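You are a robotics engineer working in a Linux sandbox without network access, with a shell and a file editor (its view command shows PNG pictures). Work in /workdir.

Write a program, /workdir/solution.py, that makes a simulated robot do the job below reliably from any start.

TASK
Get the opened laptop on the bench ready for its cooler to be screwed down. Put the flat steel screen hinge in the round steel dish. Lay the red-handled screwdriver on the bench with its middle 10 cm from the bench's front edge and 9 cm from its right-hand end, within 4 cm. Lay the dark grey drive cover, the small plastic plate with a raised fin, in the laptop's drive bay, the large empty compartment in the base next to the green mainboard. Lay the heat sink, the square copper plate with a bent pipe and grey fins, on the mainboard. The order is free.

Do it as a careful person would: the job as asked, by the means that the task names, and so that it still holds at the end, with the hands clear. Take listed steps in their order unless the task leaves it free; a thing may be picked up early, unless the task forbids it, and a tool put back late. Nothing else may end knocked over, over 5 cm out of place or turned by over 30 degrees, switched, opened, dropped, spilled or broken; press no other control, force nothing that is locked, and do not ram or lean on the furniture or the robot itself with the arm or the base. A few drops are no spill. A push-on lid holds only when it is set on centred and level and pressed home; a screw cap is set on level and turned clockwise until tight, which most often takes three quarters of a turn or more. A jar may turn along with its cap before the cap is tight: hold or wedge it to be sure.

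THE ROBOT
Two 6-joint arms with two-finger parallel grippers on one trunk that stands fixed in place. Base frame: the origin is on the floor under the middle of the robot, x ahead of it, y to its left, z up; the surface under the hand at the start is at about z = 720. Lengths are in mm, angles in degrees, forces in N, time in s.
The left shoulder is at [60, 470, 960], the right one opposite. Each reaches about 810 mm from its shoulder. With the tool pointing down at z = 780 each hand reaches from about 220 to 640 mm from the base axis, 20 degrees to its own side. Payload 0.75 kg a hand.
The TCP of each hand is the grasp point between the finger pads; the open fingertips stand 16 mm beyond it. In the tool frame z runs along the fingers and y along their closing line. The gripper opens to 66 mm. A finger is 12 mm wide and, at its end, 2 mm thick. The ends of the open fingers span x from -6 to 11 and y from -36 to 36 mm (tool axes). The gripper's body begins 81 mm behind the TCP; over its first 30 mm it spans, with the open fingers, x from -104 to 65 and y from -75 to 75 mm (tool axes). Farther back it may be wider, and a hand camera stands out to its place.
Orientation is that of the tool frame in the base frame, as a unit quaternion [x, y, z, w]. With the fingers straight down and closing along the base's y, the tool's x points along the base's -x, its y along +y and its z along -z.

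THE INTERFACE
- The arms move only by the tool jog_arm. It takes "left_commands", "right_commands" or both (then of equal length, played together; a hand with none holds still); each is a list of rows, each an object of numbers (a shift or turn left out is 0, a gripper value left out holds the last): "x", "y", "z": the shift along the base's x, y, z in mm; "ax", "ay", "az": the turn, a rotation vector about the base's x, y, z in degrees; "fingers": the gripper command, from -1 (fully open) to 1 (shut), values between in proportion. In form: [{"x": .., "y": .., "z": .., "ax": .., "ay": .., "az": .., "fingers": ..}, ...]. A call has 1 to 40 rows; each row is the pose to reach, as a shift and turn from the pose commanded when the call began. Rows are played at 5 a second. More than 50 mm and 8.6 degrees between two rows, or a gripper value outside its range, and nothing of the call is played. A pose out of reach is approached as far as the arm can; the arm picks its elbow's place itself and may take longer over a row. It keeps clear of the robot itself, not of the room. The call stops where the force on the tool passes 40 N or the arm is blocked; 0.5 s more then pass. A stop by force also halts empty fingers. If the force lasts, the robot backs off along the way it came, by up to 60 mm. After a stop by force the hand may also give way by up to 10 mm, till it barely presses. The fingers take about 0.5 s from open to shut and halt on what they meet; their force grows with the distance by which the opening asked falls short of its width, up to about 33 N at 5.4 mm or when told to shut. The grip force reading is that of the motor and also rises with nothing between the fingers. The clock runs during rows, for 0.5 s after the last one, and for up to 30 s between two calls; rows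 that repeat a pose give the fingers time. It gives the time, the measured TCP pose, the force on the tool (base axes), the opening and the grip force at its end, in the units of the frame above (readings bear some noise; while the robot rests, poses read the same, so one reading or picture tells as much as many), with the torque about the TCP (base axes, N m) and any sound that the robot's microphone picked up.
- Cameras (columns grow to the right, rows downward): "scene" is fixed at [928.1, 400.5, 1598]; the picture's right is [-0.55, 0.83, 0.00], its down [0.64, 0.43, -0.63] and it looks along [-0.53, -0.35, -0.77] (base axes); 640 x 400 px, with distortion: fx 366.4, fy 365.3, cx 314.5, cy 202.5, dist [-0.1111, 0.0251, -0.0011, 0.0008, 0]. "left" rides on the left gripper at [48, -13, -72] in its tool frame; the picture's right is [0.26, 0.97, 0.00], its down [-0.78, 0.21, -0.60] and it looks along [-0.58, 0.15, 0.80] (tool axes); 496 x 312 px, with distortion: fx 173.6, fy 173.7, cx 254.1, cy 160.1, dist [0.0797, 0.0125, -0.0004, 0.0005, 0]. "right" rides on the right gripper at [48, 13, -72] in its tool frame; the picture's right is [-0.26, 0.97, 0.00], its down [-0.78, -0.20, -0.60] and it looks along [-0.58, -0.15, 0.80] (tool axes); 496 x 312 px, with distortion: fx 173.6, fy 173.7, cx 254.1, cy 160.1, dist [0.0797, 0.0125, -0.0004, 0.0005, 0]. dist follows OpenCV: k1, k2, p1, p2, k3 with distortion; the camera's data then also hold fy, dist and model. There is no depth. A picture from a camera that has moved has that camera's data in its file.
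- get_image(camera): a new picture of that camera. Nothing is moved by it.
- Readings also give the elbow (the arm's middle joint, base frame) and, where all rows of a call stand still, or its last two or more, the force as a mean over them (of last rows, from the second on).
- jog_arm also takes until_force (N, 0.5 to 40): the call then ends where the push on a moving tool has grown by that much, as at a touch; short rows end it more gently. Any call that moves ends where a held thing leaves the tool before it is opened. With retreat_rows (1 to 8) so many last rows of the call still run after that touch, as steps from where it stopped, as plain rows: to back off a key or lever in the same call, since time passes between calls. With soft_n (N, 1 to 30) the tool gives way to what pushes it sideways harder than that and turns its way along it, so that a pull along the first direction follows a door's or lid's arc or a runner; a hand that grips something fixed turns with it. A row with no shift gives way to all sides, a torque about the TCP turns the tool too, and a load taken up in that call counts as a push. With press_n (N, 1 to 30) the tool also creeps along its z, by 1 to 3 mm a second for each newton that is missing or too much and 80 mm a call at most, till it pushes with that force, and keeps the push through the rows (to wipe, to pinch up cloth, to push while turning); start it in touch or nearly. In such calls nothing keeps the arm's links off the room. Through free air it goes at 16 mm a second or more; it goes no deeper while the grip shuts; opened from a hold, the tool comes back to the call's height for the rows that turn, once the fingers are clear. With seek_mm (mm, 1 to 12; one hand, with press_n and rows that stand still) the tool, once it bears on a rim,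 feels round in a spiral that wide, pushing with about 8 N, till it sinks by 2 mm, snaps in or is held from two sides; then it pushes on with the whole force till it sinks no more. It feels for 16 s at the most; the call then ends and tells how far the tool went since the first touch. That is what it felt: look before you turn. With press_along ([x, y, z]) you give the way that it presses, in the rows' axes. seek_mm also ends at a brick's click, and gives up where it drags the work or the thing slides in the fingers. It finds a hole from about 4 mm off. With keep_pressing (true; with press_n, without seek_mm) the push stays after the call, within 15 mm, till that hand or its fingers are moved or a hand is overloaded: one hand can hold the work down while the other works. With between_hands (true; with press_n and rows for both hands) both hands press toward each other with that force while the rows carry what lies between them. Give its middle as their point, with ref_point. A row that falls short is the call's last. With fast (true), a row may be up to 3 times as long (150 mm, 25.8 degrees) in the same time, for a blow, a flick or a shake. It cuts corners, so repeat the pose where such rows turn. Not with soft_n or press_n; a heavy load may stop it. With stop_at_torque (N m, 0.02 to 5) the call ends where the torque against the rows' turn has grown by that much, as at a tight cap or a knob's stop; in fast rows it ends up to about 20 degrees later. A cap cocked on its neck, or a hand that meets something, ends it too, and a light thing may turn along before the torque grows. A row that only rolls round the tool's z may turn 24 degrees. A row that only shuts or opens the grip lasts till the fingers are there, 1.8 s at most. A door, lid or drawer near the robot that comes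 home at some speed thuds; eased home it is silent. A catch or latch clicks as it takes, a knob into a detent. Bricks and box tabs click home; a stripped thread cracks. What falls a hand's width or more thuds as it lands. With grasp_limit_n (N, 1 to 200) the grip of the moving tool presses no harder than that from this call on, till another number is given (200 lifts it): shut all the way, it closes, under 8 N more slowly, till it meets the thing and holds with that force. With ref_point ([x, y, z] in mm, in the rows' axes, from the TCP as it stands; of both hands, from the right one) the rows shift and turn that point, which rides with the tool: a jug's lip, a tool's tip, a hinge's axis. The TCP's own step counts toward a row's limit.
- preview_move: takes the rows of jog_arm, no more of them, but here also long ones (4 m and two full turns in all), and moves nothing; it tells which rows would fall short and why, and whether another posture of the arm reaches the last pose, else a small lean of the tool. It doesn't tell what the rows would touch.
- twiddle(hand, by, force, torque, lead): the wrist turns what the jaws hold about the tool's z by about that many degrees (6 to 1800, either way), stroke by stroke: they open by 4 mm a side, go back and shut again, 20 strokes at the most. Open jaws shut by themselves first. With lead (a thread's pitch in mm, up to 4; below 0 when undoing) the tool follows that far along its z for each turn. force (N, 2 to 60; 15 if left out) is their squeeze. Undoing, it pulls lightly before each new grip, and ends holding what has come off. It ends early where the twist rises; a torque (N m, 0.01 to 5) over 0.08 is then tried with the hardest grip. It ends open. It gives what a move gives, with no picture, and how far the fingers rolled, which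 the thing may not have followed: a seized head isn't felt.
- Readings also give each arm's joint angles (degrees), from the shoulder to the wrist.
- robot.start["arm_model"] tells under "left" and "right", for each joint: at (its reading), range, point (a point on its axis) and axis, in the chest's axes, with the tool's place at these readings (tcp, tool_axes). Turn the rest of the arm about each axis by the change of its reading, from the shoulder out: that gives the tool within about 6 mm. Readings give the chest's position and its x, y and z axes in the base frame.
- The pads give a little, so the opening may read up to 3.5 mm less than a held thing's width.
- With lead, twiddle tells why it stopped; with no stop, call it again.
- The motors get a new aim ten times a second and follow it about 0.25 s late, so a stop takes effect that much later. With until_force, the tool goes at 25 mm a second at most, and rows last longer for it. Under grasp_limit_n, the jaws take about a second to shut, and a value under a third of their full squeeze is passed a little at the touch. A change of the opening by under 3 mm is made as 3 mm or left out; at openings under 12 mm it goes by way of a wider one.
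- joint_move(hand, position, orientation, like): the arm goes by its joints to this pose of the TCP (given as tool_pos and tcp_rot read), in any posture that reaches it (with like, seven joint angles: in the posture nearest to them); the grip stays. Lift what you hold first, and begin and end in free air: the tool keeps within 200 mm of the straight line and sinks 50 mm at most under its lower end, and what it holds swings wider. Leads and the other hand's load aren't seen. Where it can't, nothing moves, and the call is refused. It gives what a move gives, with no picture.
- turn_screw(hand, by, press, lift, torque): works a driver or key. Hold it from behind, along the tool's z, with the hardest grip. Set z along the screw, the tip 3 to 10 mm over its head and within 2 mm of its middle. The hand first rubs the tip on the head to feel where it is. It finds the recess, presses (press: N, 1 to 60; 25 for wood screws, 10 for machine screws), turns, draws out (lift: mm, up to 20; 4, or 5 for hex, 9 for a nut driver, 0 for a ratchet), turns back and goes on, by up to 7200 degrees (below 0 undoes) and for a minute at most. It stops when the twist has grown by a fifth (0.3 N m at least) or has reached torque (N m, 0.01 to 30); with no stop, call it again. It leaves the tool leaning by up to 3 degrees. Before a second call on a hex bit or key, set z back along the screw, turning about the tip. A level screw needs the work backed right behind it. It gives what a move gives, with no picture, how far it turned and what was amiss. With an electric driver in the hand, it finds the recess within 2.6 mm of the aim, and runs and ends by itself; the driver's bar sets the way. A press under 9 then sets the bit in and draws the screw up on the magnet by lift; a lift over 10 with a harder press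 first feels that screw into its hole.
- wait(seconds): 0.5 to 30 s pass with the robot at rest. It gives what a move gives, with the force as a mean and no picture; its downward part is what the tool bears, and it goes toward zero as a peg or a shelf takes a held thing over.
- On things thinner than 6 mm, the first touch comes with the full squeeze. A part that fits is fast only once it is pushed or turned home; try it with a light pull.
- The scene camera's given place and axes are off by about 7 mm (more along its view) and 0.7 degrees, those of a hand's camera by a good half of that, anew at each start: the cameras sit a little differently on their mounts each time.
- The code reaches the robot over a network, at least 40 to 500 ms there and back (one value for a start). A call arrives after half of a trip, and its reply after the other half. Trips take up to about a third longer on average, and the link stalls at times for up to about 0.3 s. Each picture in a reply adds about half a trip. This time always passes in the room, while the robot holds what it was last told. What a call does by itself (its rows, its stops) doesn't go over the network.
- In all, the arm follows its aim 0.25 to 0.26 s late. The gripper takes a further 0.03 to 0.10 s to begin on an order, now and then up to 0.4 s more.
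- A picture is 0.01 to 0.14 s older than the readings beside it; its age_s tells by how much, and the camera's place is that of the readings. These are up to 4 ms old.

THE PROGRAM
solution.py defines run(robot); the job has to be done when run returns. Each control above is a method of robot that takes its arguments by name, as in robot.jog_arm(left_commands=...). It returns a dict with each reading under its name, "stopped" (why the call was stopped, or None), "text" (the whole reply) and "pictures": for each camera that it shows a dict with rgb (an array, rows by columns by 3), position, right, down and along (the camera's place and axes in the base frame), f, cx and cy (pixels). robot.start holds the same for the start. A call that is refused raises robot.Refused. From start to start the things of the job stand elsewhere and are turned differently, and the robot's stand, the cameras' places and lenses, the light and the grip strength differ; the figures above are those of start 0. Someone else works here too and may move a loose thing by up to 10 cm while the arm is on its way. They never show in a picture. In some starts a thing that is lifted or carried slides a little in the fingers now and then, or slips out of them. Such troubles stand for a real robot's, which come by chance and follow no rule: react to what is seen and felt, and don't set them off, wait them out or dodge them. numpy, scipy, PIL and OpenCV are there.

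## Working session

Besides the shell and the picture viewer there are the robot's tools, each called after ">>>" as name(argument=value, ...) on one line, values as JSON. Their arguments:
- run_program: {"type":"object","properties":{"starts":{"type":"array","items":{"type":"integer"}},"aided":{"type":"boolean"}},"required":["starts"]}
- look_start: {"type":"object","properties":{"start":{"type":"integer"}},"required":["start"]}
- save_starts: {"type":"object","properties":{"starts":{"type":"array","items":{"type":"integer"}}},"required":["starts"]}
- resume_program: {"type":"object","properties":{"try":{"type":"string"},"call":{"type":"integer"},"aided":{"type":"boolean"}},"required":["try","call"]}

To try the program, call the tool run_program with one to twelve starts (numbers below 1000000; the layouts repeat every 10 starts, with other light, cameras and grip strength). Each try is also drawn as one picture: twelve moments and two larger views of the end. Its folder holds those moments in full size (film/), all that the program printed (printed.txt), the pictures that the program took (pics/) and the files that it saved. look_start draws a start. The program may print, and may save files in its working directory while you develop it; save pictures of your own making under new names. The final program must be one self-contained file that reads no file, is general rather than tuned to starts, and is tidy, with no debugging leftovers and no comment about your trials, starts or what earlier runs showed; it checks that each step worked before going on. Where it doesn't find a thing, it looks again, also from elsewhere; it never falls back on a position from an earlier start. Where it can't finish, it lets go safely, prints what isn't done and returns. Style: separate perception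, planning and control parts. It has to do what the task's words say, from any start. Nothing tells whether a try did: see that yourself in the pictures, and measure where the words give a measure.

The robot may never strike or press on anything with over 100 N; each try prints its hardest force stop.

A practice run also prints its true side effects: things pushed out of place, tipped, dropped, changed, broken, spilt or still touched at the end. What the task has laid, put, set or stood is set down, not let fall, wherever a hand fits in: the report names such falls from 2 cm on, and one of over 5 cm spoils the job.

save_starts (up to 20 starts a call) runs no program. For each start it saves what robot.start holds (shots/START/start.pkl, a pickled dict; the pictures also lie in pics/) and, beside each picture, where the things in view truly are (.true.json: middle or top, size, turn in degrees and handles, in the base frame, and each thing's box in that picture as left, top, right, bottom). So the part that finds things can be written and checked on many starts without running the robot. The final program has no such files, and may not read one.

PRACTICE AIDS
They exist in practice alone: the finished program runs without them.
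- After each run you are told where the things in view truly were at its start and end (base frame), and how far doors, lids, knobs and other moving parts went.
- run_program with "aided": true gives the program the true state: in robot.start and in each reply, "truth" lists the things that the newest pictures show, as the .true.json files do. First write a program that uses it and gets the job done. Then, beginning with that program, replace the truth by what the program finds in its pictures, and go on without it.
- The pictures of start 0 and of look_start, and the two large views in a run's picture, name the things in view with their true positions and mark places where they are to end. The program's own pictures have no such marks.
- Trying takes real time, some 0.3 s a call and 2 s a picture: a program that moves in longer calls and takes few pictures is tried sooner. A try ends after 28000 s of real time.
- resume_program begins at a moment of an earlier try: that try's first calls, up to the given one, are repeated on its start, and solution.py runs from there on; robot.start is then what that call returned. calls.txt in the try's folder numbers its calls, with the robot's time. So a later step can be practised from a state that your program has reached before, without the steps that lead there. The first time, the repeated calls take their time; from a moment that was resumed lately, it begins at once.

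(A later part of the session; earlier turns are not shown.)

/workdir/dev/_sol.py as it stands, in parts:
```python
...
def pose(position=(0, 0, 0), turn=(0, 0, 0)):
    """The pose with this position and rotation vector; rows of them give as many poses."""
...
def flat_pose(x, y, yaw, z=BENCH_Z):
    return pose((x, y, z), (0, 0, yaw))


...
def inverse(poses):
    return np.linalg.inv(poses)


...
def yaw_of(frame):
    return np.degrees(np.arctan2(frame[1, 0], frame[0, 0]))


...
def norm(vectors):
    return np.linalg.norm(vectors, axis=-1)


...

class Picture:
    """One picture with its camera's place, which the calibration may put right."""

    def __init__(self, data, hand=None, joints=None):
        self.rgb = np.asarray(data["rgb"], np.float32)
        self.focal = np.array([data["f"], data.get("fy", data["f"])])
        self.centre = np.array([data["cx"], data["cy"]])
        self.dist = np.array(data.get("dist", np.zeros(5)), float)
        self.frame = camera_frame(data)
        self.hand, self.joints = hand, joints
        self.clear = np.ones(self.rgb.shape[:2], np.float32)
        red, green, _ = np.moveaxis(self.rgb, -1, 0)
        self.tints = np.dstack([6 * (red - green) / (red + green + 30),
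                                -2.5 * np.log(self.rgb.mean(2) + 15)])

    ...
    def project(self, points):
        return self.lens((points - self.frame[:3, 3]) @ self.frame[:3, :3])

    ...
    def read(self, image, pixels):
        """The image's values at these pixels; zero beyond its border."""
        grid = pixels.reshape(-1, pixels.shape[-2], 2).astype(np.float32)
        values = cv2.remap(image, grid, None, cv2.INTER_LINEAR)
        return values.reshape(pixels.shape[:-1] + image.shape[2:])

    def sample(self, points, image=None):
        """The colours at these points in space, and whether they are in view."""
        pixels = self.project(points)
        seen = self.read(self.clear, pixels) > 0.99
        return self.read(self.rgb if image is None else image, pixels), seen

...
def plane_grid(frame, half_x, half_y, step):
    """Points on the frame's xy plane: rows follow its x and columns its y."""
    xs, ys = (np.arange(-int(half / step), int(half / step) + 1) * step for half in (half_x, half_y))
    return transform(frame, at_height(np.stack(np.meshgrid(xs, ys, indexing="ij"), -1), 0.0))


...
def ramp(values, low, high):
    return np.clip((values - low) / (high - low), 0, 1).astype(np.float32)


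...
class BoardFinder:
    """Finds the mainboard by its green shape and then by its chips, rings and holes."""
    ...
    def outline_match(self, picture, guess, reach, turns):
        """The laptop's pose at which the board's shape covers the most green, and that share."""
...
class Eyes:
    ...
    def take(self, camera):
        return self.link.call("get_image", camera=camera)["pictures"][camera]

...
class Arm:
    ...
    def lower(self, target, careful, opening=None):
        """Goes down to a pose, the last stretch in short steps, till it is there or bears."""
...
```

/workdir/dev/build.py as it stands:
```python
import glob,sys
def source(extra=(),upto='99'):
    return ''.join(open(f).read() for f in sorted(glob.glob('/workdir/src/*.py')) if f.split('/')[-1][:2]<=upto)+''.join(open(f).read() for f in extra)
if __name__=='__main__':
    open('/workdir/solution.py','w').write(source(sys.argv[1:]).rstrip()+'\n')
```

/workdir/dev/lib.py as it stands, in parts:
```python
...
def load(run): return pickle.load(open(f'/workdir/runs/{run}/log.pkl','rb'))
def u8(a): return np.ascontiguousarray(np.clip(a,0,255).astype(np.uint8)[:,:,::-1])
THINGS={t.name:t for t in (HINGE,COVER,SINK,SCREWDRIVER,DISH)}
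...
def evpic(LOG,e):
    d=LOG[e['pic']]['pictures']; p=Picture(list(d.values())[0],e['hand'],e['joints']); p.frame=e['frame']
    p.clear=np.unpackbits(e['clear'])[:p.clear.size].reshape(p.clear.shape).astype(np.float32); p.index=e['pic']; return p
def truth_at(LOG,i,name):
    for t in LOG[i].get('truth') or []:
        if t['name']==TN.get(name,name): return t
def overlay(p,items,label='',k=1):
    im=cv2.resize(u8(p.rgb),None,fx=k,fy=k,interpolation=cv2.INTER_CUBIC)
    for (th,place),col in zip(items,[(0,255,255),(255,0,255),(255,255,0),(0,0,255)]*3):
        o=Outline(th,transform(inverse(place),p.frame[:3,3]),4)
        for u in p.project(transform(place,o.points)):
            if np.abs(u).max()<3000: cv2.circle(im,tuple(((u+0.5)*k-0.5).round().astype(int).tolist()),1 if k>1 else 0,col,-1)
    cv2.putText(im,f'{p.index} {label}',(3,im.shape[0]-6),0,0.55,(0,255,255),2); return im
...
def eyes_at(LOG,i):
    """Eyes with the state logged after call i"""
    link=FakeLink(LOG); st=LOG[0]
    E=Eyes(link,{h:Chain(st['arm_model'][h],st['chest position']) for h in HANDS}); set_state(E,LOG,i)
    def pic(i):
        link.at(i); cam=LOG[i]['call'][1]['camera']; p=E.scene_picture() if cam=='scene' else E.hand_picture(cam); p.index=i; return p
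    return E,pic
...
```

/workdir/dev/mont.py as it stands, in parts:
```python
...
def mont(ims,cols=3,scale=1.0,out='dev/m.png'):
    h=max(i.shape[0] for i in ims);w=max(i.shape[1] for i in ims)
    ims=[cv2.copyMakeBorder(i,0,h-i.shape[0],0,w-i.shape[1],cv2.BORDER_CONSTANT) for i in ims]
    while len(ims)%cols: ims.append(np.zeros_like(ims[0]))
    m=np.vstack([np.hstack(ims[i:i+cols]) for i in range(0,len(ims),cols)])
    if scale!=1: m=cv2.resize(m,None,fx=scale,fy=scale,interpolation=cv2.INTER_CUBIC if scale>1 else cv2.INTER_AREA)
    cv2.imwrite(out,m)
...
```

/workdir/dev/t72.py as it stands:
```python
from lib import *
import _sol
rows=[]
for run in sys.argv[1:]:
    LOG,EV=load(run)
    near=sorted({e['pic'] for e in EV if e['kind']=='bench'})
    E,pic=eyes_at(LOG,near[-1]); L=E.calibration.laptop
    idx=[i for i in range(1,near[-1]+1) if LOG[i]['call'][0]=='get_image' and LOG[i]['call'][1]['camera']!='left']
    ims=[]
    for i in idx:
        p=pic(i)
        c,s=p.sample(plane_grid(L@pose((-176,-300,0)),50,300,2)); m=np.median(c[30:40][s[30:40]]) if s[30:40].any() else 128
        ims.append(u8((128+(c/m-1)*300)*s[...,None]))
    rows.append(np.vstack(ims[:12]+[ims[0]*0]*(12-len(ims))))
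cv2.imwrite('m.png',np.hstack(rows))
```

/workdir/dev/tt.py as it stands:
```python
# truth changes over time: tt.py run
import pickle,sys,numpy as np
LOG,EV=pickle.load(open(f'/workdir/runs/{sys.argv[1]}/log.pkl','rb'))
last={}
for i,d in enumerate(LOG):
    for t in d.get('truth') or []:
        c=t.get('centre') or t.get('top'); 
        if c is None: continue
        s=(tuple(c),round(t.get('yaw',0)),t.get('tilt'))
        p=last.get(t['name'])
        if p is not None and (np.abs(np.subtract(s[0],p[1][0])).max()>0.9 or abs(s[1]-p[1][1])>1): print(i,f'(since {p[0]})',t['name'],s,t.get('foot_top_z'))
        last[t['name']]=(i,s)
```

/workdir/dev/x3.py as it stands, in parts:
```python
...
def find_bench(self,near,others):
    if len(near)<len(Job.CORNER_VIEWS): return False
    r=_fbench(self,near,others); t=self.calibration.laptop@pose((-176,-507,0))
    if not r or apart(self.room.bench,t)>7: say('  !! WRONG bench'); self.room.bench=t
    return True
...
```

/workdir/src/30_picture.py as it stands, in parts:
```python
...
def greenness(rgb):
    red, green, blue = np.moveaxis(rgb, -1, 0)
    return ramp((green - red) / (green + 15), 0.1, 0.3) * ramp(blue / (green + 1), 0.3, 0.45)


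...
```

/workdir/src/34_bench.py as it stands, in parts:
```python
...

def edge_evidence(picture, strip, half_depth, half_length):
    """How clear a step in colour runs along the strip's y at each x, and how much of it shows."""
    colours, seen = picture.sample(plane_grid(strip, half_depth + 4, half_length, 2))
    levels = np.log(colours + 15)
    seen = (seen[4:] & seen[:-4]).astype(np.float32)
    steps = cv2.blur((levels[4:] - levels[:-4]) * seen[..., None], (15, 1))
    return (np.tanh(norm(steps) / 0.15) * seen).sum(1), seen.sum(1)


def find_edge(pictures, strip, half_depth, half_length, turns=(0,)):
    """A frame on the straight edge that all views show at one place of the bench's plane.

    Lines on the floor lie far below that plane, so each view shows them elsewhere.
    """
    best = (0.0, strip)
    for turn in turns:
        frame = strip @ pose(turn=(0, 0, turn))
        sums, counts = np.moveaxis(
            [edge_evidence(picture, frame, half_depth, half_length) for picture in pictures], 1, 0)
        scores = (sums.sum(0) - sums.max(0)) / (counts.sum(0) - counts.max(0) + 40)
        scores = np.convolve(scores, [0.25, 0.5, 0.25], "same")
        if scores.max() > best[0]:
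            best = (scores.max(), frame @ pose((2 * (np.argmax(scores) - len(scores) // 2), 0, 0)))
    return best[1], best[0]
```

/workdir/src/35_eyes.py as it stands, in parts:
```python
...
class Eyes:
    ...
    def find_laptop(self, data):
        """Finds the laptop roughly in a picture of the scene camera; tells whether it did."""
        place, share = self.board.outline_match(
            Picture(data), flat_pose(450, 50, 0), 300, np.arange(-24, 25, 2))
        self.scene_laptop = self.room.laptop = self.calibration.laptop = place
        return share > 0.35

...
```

```bash
cd /workdir/dev; cat t40.py; cat mont.py
```

```text
from lib import *
B=BoardFinder()
NAMES={'copper heat sink':SINK,'grey drive cover':COVER,'red screwdriver':SCREWDRIVER,'screw dish':DISH}
LID=prism([(0,-171),(0,171)],0,0)
LID=np.array([(125,y,z) for y in(-171,171) for z in (21,)]+[(249,y,204) for y in (-171,171)]+[(135,y,15) for y in (-171,171)]+[(257,y,198) for y in (-171,171)])
for s in range(20):
    st=pickle.load(open(f'../shots/{s}/start.pkl','rb')); T={t['name']:t for t in json.load(open(f'../shots/{s}/pics/000_scene.true.json'))['things']}
    p=Picture(st['pictures']['scene'])
    lap,sc=B.outline_match(p,flat_pose(450,100,0),200,np.arange(-20,21,2))
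    tl=flat_pose(*T['opened laptop']['centre'][:2],0)
    p.frame=tl@inverse(lap)@p.frame
    p.hide(transform(tl,LID),0); p.hide(transform(tl,prism(rectangle(0,0,251,340),0,23)),0)
    out=f'{s:2d} {p.frame[:3,3].round()} '
    t0=time.time()
    for n,th in NAMES.items():
        if n not in T: out+=f' | {th.name} n/a'; continue
        c=sum([search(th,p,tl@pose((30,y,0)),190,170,2) for y in (-350,350)],[])
        R=sorted([refine(th,[p],x,(4,4,0,0,0,5),4) for x in c],key=lambda r:-r.score)
        r=R[0]; e=norm(r.place[:2,3]-T[n]['centre'][:2]); ey=wrap(yaw_of(r.place)-T[n]['yaw']) if th.grips else 0
        wrong=[x.score for x in R if norm(x.place[:2,3]-T[n]['centre'][:2])>30]
        out+=f' | {th.name[:5]} {e:4.0f} {ey:4.0f} q{r.quality:.2f} s{r.share:.2f} w{max(wrong+[0]):.2f}'
    print(out,f'{time.time()-t0:.1f}s')
import sys,pickle,cv2,numpy as np
def mont(ims,cols=3,scale=1.0,out='dev/m.png'):
    h=max(i.shape[0] for i in ims);w=max(i.shape[1] for i in ims)
    ims=[cv2.copyMakeBorder(i,0,h-i.shape[0],0,w-i.shape[1],cv2.BORDER_CONSTANT) for i in ims]
    while len(ims)%cols: ims.append(np.zeros_like(ims[0]))
    m=np.vstack([np.hstack(ims[i:i+cols]) for i in range(0,len(ims),cols)])
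    if scale!=1: m=cv2.resize(m,None,fx=scale,fy=scale,interpolation=cv2.INTER_CUBIC if scale>1 else cv2.INTER_AREA)
    cv2.imwrite(out,m)
if __name__=='__main__':
    L=pickle.load(open(sys.argv[1]+'/log.pkl','rb'))
    idx=[int(a) for a in sys.argv[2].split(',')]
    ims=[]
    for i in idx:
        for c,p in L[i][1]['pictures'].items():
            im=np.ascontiguousarray(p['rgb'][:,:,::-1]); cv2.putText(im,f'{i} {L[i][0]}',(3,im.shape[0]-5),0,0.5,(0,255,255),1); ims.append(im)
    mont(ims,int(sys.argv[3]),float(sys.argv[4]))
```

```bash
cd /workdir/dev; python3 - <<'E'
import re
p='/workdir/src/30_picture.py'; s=open(p).read()
s=s.replace('''class Picture:
    """One picture''','''def white_balanced(rgb):
    """The picture without the colour cast that its nearly grey pixels share."""
    rgb = np.asarray(rgb, np.float32)
    casts = (rgb + 1) / (rgb + 1).mean(2, keepdims=True)
    grey = (np.abs(casts - 1).max(2) < 0.2) & (rgb.min(2) > 50) & (rgb.max(2) < 245)
    cast = np.median(np.vstack([casts[grey], np.ones((1, 3), np.float32)]), axis=0)
    return np.minimum(rgb / cast, 255 / cast.max())


class Picture:
    """One picture''')
s=s.replace('self.rgb = np.asarray(data["rgb"], np.float32)','self.rgb = white_balanced(data["rgb"])')
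open(p,'w').write(s)
E
cat > t74.py <<'E'
from lib import *
import _sol
B=BoardFinder()
def g2(rgb):
    red, green, blue = np.moveaxis(rgb, -1, 0)
    return ramp((green - red) / (green + 15), 0.05, 0.18) * ramp(blue / (green + 1), 0.3, 0.45)
g1=_sol.greenness
out=[]
for s in sorted(int(d.split('/')[-1]) for d in glob.glob('../shots/*')):
    st=pickle.load(open(f'../shots/{s}/start.pkl','rb')); T={t['name']:t for t in json.load(open(f'../shots/{s}/pics/000_scene.true.json'))['things']}
    p=Picture(st['pictures']['scene']); r=[s]
    for g in (g1,g2):
        _sol.greenness=g
        lap,sc=B.outline_match(p,flat_pose(450,50,0),300,np.arange(-24,25,2))
        r+=[sc,norm(lap[:2,3]-T['opened laptop']['centre'][:2]),yaw_of(lap)]
    out.append(r)
out=np.array(out); print(out[np.argsort(out[:,1])][:10]); print(out[:,1:].min(0),out[:,1:].max(0),np.median(out[:,1:],0))
E
time python3 t74.py
```

```text
[[52.    0.05 11.31  0.    0.78 11.31  0.  ]
 [56.    0.17 18.44 -2.    0.77 18.03  0.  ]
 [27.    0.21 10.    0.    0.84 10.    0.  ]
 [25.    0.37 22.8  -2.    0.84 19.92  0.  ]
 [13.    0.4  20.88  0.    0.88 20.88  0.  ]
 [16.    0.43 18.68  0.    0.89 18.68  0.  ]
 [50.    0.44 17.03  0.    0.89 17.03  0.  ]
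 [35.    0.45 16.55  0.    0.91 16.55  0.  ]
 [32.    0.48 14.87  0.    0.87 14.87  0.  ]
 [45.    0.52  5.    0.    0.88  5.    0.  ]]
[ 0.05  2.24 -2.    0.77  2.24 -2.  ] [ 0.82 34.67  0.    1.   32.2   0.  ] [ 0.68 13.25  0.    0.94 12.62  0.  ]
real	0m24.725s
user	0m23.841s
sys	0m0.782s
```

```bash
cd /workdir/dev; sed -i 's/ramp((green - red) \/ (green + 15), 0.1, 0.3)/ramp((green - red) \/ (green + 15), 0.05, 0.18)/' ../src/30_picture.py; sed -i 's/return share > 0.35/return share > 0.45/' ../src/35_eyes.py
sed -i 's/rows.append(np.vstack(ims\[:12\]+\[ims\[0\]\*0\]\*(12-len(ims))))/rows.append(np.vstack(ims[:15]+[ims[0]*0]*(15-len(ims))))/' t72.py; python3 t72.py 017_start1 018_start20 018_start23 018_start26 018_start29
```

```text
(no output)
```

View /workdir/dev/m.png

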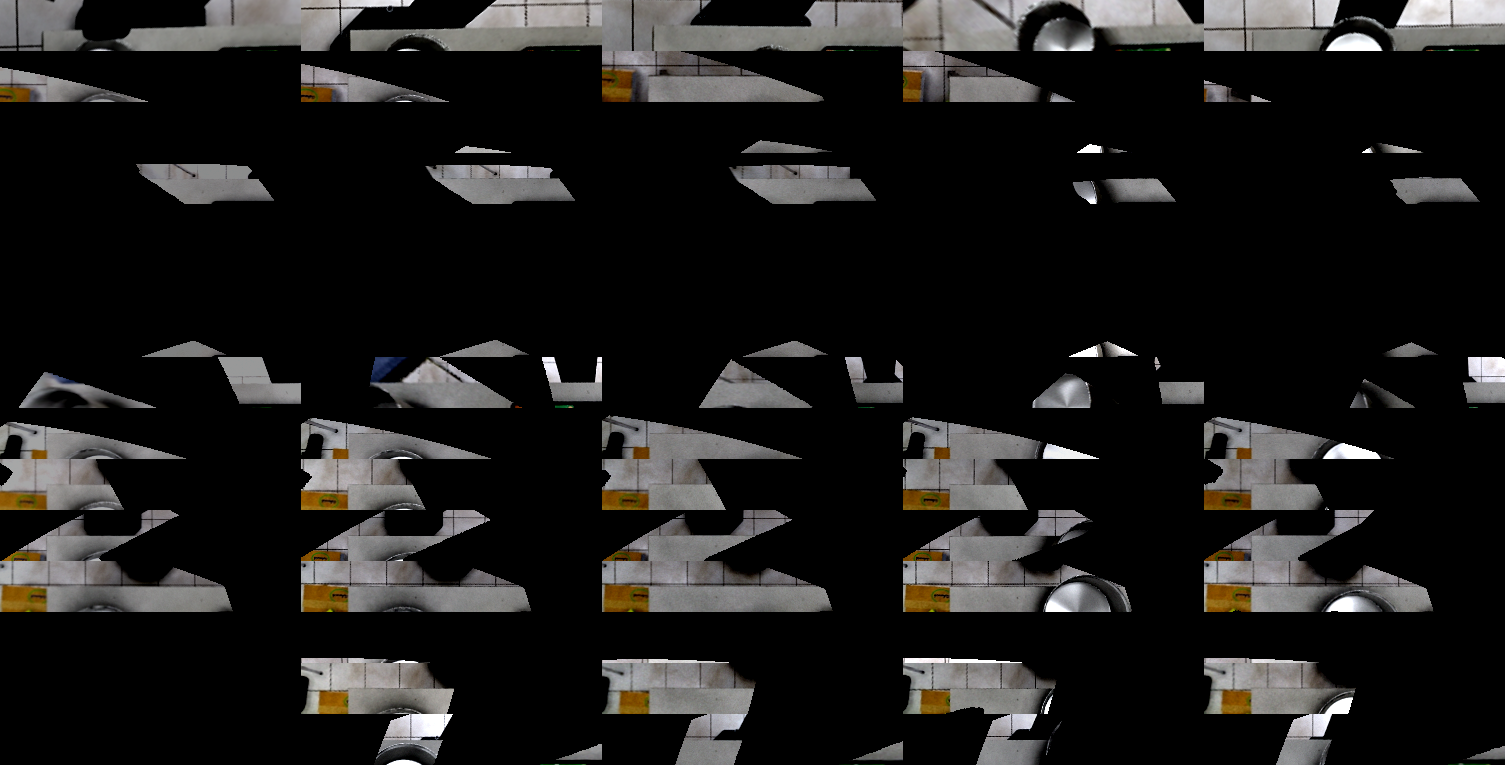

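```bash
cd /workdir/dev; python3 - <<'E'
p='/workdir/src/34_bench.py'; s=open(p).read()
a=s.index('def edge_evidence'); b=s.index('def find_edge')
s=s[:a]+'''def edge_evidence(picture, strip, half_depth, half_length):
    """For each x of the strip: how clearly a plain surface begins there, and how much shows."""
    colours, seen = picture.sample(plane_grid(strip, half_depth + 14, half_length, 2))
    levels = np.log(colours + 15) * seen[..., None]
    levels, seen = (cv2.blur(np.float32(image), (11, 1)) for image in (levels, seen))
    rows = len(levels) - 14
    outer, inner, deeper, deepest = (levels[start:start + rows] for start in (5, 9, 11, 14))
    seen = np.min([seen[start:start + rows] for start in (5, 9, 14)], 0) > 0.99
    uneven = np.maximum(norm(deeper - inner), norm(deepest - deeper))
    return (np.tanh((norm(outer - inner) - 2 * uneven).clip(0) / 0.06) * seen).sum(1), seen.sum(1)


'''+s[b:]
open(p,'w').write(s)
E
cat > t75.py <<'E'
from lib import *
def prof(pictures,frame,hd,hl):
    sums, counts = np.moveaxis([edge_evidence(p, frame, hd, hl) for p in pictures], 1, 0)
    sc=(sums.sum(0) - sums.max(0)) / (counts.sum(0) - counts.max(0) + 40); sc=np.convolve(sc,[.25,.5,.25],'same')
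    x=2*(np.arange(len(sc))-len(sc)//2); return x,sc
for run in sys.argv[1:]:
    LOG,EV=load(run)
    near=sorted({e['pic'] for e in EV if e['kind']=='bench'})
    E,pic=eyes_at(LOG,near[-1]); L=E.calibration.laptop
    others=[pic(i) for i in range(1,near[0]) if LOG[i]['call'][0]=='get_image' and LOG[i]['call'][1]['camera']=='right']; near=[pic(i) for i in near]
    s=run+' '
    for n in (3,4,6):
        if n>len(near): continue
        for ps,fr,hd,hl in ((near[:n]+others,L@pose((-176,-200,0)),200,400),(near[:n],L@flat_pose(4,-507,90,0),300,170)):
            x,sc=prof(ps,fr,hd,hl); m=np.abs(x)<10
            s+=f'{sc[m].max():.2f}@{x[m][sc[m].argmax()]:+d}/{sc[~m].max():.2f}@{x[~m][sc[~m].argmax()]:+d} '
        t0=time.time(); ok=E.find_bench(near[:n],others); b=inverse(L)@E.room.bench
        s+=f'{ok} {b[0,3]+176:.0f},{b[1,3]+507:.0f},{yaw_of(b):.1f} | '
    print(s,f'{time.time()-t0:.1f}s')
E
python3 t75.py 017_start1 017_start8 018_start2{0,3,4,6,9}
```

```text
017_start1 0.47@+2/0.27@+52 0.75@+0/0.28@-148 True 0,1,-0.0 |  3.9s
017_start8 0.60@+2/0.22@+196 0.78@+0/0.27@+142 True 5,-0,0.5 |  5.6s
018_start20 0.59@+0/0.33@-188 0.75@+0/0.24@-142 True -0,1,-0.0 | 0.59@+0/0.33@-188 0.86@+0/0.21@-142 True -0,1,-0.0 | 0.57@+0/0.47@-124 0.89@+0/0.21@+78 True -0,1,-0.0 |  5.4s
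018_start23 0.66@+2/0.22@+192 0.75@+0/0.24@-146 True 0,1,0.0 | 0.66@+2/0.23@+86 0.86@+0/0.24@+176 True 0,1,0.0 | 0.63@+2/0.52@-186 0.88@+0/0.24@+230 True 0,1,0.0 |  5.9s
018_start24 0.62@+0/0.23@+192 0.75@+0/0.25@-142 True 0,1,0.0 | 0.62@+0/0.22@+192 0.83@+0/0.21@-142 True 0,-1,0.0 | 0.58@+0/0.62@-128 0.86@+0/0.18@+192 True -127,4,-1.0 |  5.5s
018_start26 0.58@+2/0.23@+56 0.73@+0/0.25@-138 True 3,-0,0.5 | 0.58@+2/0.20@+56 0.85@+0/0.20@-138 True 1,-2,0.5 | 0.60@+2/0.53@-186 0.88@+0/0.20@-86 True 3,-4,1.0 |  5.3s
018_start29 0.67@+2/0.23@+154 0.76@+2/0.25@-140 True 2,3,-0.0 | 0.67@+2/0.22@+156 0.86@+2/0.28@+214 True 2,1,-0.0 | 0.62@+2/0.63@-126 0.89@+2/0.21@+214 True -124,8,-2.0 |  5.7s
```

```bash
cd /workdir/dev; cat > t76.py <<'E'
# crops: t76.py thing half scale cols run:idx ...
from lib import *
th=THINGS[sys.argv[1]]; half=int(sys.argv[2]); k=float(sys.argv[3]); ims=[]; C={}
for a in sys.argv[5:]:
    run,idx=a.split(':'); LOG,EV=C.setdefault(run,None) or load(run); C[run]=(LOG,EV)
    for i in map(int,idx.split(',')):
        e=[e for e in EV if e.get('pic')==i][0]; p=evpic(LOG,e); t=truth_at(LOG,i,th.name)
        g=LOG[-2]['state']['claptop'][:3,3]-truth_at(LOG,0,'opened laptop')['centre']; g[2]=0
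        u=p.project(np.array(t['centre'])+g)
        im=cv2.resize(cv2.getRectSubPix(u8(p.rgb),(2*half,2*half),tuple(u.tolist())),None,fx=k,fy=k,interpolation=cv2.INTER_CUBIC)
        cv2.putText(im,f'{run[-2:]}:{i}',(3,im.shape[0]-6),0,0.5,(0,0,255),1); ims.append(im)
mont(ims,int(sys.argv[4]),1,'m.png')
E
python3 t76.py hinge 55 2.3 6 017_start1:73,75,94,96,98,100 018_start23:53,55,75,77,80,82 018_start24:53,55,76,78,80,82 018_start20:101,103,105,107 018_start26:78,80,82,84 018_start29:90,92,94,96
```

```text
Traceback (most recent call last):
  File "/workdir/dev/t76.py", line 7, in <module>
    e=[e for e in EV if e.get('pic')==i][0]; p=evpic(LOG,e); t=truth_at(LOG,i,th.name)
      ~~~~~~~~~~~~~~~~~~~~~~~~~~~~~~~~~~^^^
IndexError: list index out of range
```

View /workdir/dev/m.png

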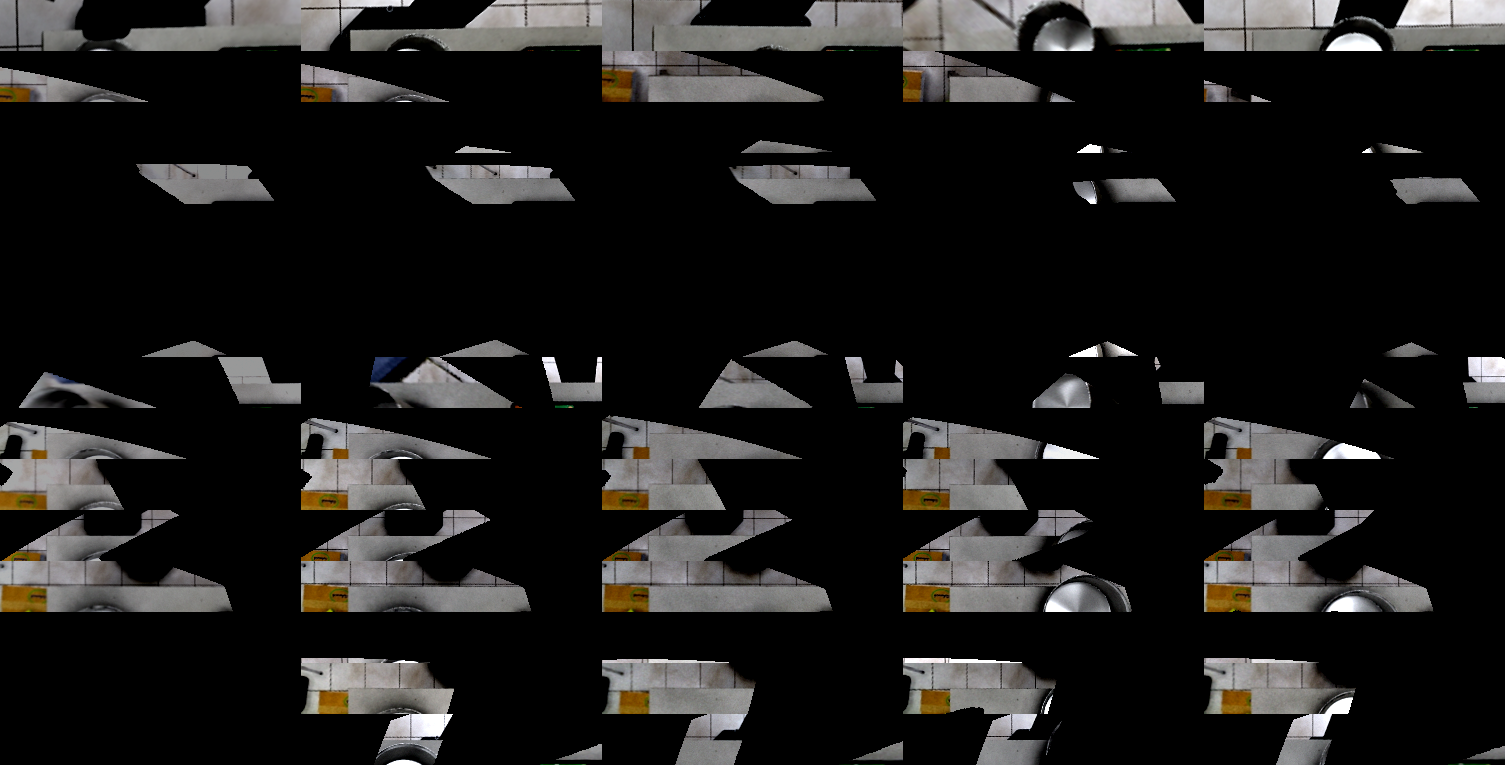

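```bash
cd /workdir/dev; cat > t76.py <<'E'
# crops: t76.py thing half scale cols kinds run ...
from lib import *
th=THINGS[sys.argv[1]]; half=int(sys.argv[2]); k=float(sys.argv[3]); ims=[]
for run in sys.argv[6:]:
    run,_,only=run.partition(':'); LOG,EV=load(run); seen=set()
    for e in EV:
        if e.get('thing')!=th.name or not e.get('hand') or e['kind'] not in sys.argv[5].split(',') or e['pic'] in seen: continue
        i=e['pic']; seen.add(i); p=evpic(LOG,e); t=truth_at(LOG,i,th.name)
        if t is None or (only and str(i) not in only.split(',')): continue
        g=LOG[-2]['state']['claptop'][:3,3]-truth_at(LOG,0,'opened laptop')['centre']; g[2]=0
        u=p.project(np.array(t['centre'])+g)
        im=cv2.resize(cv2.getRectSubPix(u8(p.rgb),(2*half,2*half),tuple(u.tolist())),None,fx=k,fy=k,interpolation=cv2.INTER_CUBIC)
        cv2.putText(im,f'{run[-2:]}:{i}',(3,im.shape[0]-6),0,0.5,(0,0,255),1); ims.append(im)
mont(ims,int(sys.argv[4]),1,'m.png')
E
python3 t76.py hinge 52 2.3 6 cand,indish 017_start1 018_start2{3,4,0,6} && echo ok
```

```text
ok
```

View /workdir/dev/m.png

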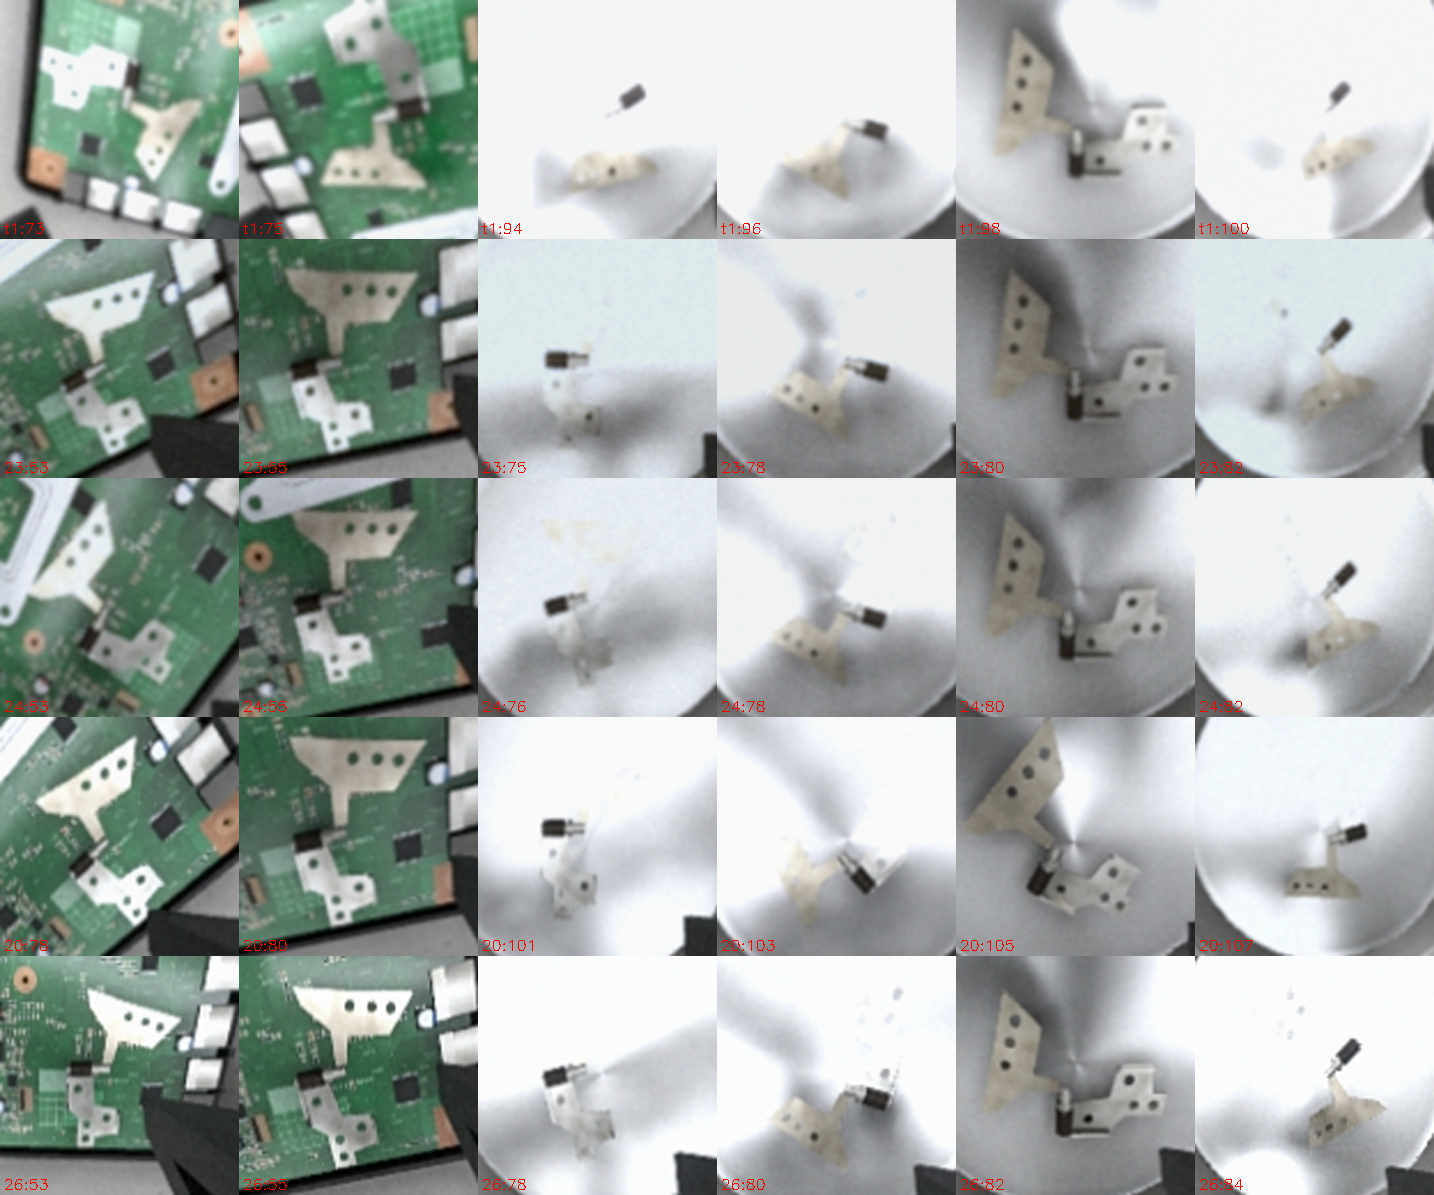

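```bash
cd /workdir/dev; cat > tc.py <<'E'
# calls: tc.py run lo hi
import pickle,sys,numpy as np
LOG,EV=pickle.load(open(f'/workdir/runs/{sys.argv[1]}/log.pkl','rb'))
for i in range(int(sys.argv[2]),int(sys.argv[3])+1):
    d=LOG[i]; n,kw=d['call']
    if n!='jog_arm': print(i,n,kw); continue
    k=[k for k in kw if 'commands' in k][0]; h=k.split('_')[0]; r=kw[k][-1]
    print(i,h[0],len(kw[k]),[round(r[a],1) for a in 'xyz'],r.get('fingers') and round(r['fingers'],2),'t',d['time_s'],d[h+'_tool_pos'],'w',d[h+'_gripper_width'],'gf',d[h+'_gripper_force'],'f',d[h+'_contact_force'],d['stopped'] or '',[l for l in d['text'].split('\n') if 'sound' in l.lower() or 'heard' in l.lower()] or '')
E
python3 tc.py 018_start20 144 149; grep -n -B4 -A8 "^hinge: the" ../runs/018_start29/printed.txt | cut -c1-140;  python3 tc.py 018_start29 57 64; python3 tt.py 018_start29 | head -20
```

```text
144 l 4 [-0.8, 0.3, -1.6] None t 274.0 [440.6, 327.6, 741.6] w 46.1 gf 0.1 f [-10.0, 2.9, 5.0]  
145 l 5 [-2.2, -0.3, 5.0] 1.0 t 275.6 [440.5, 327.8, 741.6] w 27.4 gf 22.7 f [10.8, -3.6, -0.1]  
146 l 5 [3.1, -2.7, 58.7] None t 277.6 [435.4, 328.0, 787.1] w 0.0 gf 18.3 f [-3.5, -0.3, 0.4] stopped in row 5 (left hand): the held thing left the tool; the commanded pose is now the measured one 
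147 l 5 [0.0, 0.0, 0.0] -0.39 t 279.4 [435.8, 328.0, 787.1] w 46.2 gf 0.0 f [8.2, -3.8, 0.3]  
148 l 5 [3.4, -2.8, 58.6] None t 281.2 [435.5, 327.0, 832.8] w 46.2 gf 0.2 f [0.4, -0.2, -9.7]  
149 l 7 [-46.1, 10.0, 19.5] -1.0 t 283.4 [394.6, 335.8, 860.1] w 66.0 gf 0.0 f [13.3, -5.3, -3.1]  
6-[53] find hinge [363.4  44.1 735.5] y1 t0 q0.56 s1.00  T [365.  45. 739.] y0 t0 z736.0
7-[53] plan hinge right w18.3 cost 7.4 lean -16 roll -5 goal [ -95.6 -305.8   14.5] y-30 t0
8-[55] find hinge [363.2  44.5 735.5] y0 t0 q0.54 s1.00  T [365.  45. 739.] y0 t0 z736.0
9-[59] take open 36.1 miss [0.4 0.8 1.2] f [-2.0, -3.3, 5.5]
10:hinge: the right hand stopped in row 5 (right hand): the held thing left the tool; the commanded pose is now the measured one
11-[65] find dish [ 355.6 -137.3  720. ] y0 t0 q0.52 s0.90  T [ 356. -136.  741.] y-56 t0 z720.0
12-[67] find hinge [364.7  48.5 735.5] y1 t0 q0.57 s1.00  T [366.  49. 739.] y0 t0 z736.0
13-[67] plan hinge right w18.3 cost 7.5 lean -16 roll -5 goal [ -95.4 -306.4   14.5] y-30 t0
14-[69] find hinge [364.2  48.2 735.5] y1 t0 q0.53 s1.00  T [366.  49. 739.] y0 t0 z736.0
15-[72] take open 36.0 miss [-1.  -1.   1.4] f [-12.2, -22.3, 5.6]
16-[75] lifted open 16.9 exp [364.7  46.3 776.3] y-0 t1 T [368.  47. 780.] y0 t0 z777.0
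17-[77] over goal open 16.9 exp [ 358.8 -133.9  792.3] y-30 t1 T [ 361. -134.  796.] y-29 t2 z792.0
18-[77] find dish [ 355.  -137.2  720. ] y0 t0 q0.81 s0.54  T [ 356. -136.  741.] y-56 t0 z720.0
57 r 4 [3.3, 1.1, -4.9] None t 142.9 [361.6, 50.9, 753.7] w 36.0 gf 0.1 f [-8.1, -13.6, 5.4]  
58 r 4 [1.5, 0.8, -1.3] None t 144.6 [363.4, 51.5, 752.9] w 36.0 gf 0.0 f [-7.3, -14.2, 6.0]  
59 r 4 [-2.9, 0.4, -1.5] None t 146.2 [362.9, 52.0, 752.4] w 36.1 gf 0.4 f [-2.0, -3.3, 5.5]  
60 r 5 [3.9, 5.8, 13.3] 1.0 t 147.9 [364.5, 54.5, 754.5] w 16.9 gf 33.0 f [-7.0, -13.9, 1.0]  
61 r 5 [-0.2, 2.6, 64.5] None t 150.2 [363.3, 54.3, 798.7] w 0.0 gf 25.2 f [-8.8, -18.5, 0.0] stopped in row 5 (right hand): the held thing left the tool; the commanded pose is now the measured one 
62 r 5 [0.0, 0.0, 0.0] -0.1 t 152.2 [363.9, 54.9, 798.6] w 36.0 gf 0.0 f [7.1, 12.2, 0.5]  
63 r 5 [0.5, 3.6, 64.0] None t 154.0 [362.9, 54.8, 840.0] w 36.0 gf 0.1 f [1.2, -0.3, -8.4]  
64 r 8 [-18.5, -176.8, 50.7] -1.0 t 156.7 [347.4, -114.1, 909.1] w 66.0 gf 0.1 f [10.9, 15.1, -3.0]  
60 (since 59) steel screen hinge ((367.0, 48.0, 739.0), -89, 1) [736.0, 743.0]
60 (since 59) green mainboard ((424.0, 117.0, 734.0), -90, 0) [728.0, 740.0]
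61 (since 60) steel screen hinge ((366.0, 49.0, 739.0), -90, 0) [736.0, 742.0]
73 (since 72) steel screen hinge ((368.0, 48.0, 739.0), -89, 1) [735.0, 743.0]
74 (since 73) steel screen hinge ((368.0, 47.0, 780.0), -90, 0) [776.0, 783.0]
76 (since 75) steel screen hinge ((361.0, -134.0, 796.0), -119, 2) [792.0, 800.0]
78 (since 77) steel screen hinge ((357.0, -139.0, 765.0), -120, 2) [761.0, 769.0]
79 (since 78) steel screen hinge ((358.0, -138.0, 760.0), -119, 2) [755.0, 764.0]
80 (since 79) steel screen hinge ((359.0, -138.0, 755.0), -119, 2) [750.0, 759.0]
81 (since 80) steel screen hinge ((357.0, -138.0, 749.0), -119, 2) [745.0, 754.0]
82 (since 81) steel screen hinge ((358.0, -136.0, 745.0), -119, 2) [740.0, 749.0]
83 (since 82) steel screen hinge ((356.0, -139.0, 741.0), -120, 1) [737.0, 745.0]
84 (since 83) steel screen hinge ((360.0, -138.0, 740.0), -119, 1) [736.0, 745.0]
85 (since 84) steel screen hinge ((360.0, -138.0, 737.0), -119, 0) [734.0, 741.0]
106 (since 105) red screwdriver ((588.0, -134.0, 729.0), 167, 2) [719.0, 740.0]
107 (since 106) red screwdriver ((588.0, -132.0, 774.0), 168, 2) [763.0, 785.0]
108 (since 107) red screwdriver ((588.0, -132.0, 775.0), 168, 2) [764.0, 785.0]
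109 (since 108) red screwdriver ((369.0, -253.0, 790.0), -150, 5) [778.0, 801.0]
110 (since 109) red screwdriver ((368.0, -253.0, 789.0), -150, 5) [777.0, 801.0]
111 (since 110) red screwdriver ((372.0, -248.0, 751.0), -149, 2) [741.0, 762.0]
```

```bash
cd /workdir/dev; cat > t77.py <<'E'
# full pictures with finds: t77.py cols scale run:idx,idx ...
from lib import *
ims=[]
for a in sys.argv[3:]:
    run,idx=a.split(':'); LOG,EV=load(run)
    for i in map(int,idx.split(',')):
        es=[e for e in EV if e.get('pic')==i]
        items=[(THINGS[e['thing']],e['found'][0][0]) for e in es if e.get('found')]+[(THINGS[e['thing']],e['expected']) for e in es if 'expected' in e]
        ims.append(overlay(evpic(LOG,es[0]),items,run[-2:],float(sys.argv[2])))
mont(ims,int(sys.argv[1]),1,'m.png')
E
grep -E "^\[(51|53|121)\]" ../runs/018_start20/printed.txt | cut -c1-150; python3 t77.py 3 1.05 018_start20:53,121,139,198 018_start29:176 018_start23:164 018_start24:158,114 018_start20:174
```

```text
[51] find dish [ 383.2 -325.4  720. ] y0 t0 q0.54 s0.91  T [ 385. -327.  741.] y144 t0 z720.0
[51] plan dish right w5 cost 1.7 lean 0 roll 0 goal [ -47.4 -358.7    0. ] y-0 t0
[53] find dish NONE  T [ 385. -327.  741.] y144 t0 z720.0
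[53]   !! WRONG dish
[121] over goal open 16.8 exp [ 363.6 -369.5  770.3] y-180 t0 T [ 365. -367.  781.] y-179 t2 z771.0
[121] find dish [ 430.  -189.1  720. ] y0 t0 q0.33 s0.35  T [ 404. -286.  741.] y135 t0 z720.0
[121]   !! WRONG dish
```

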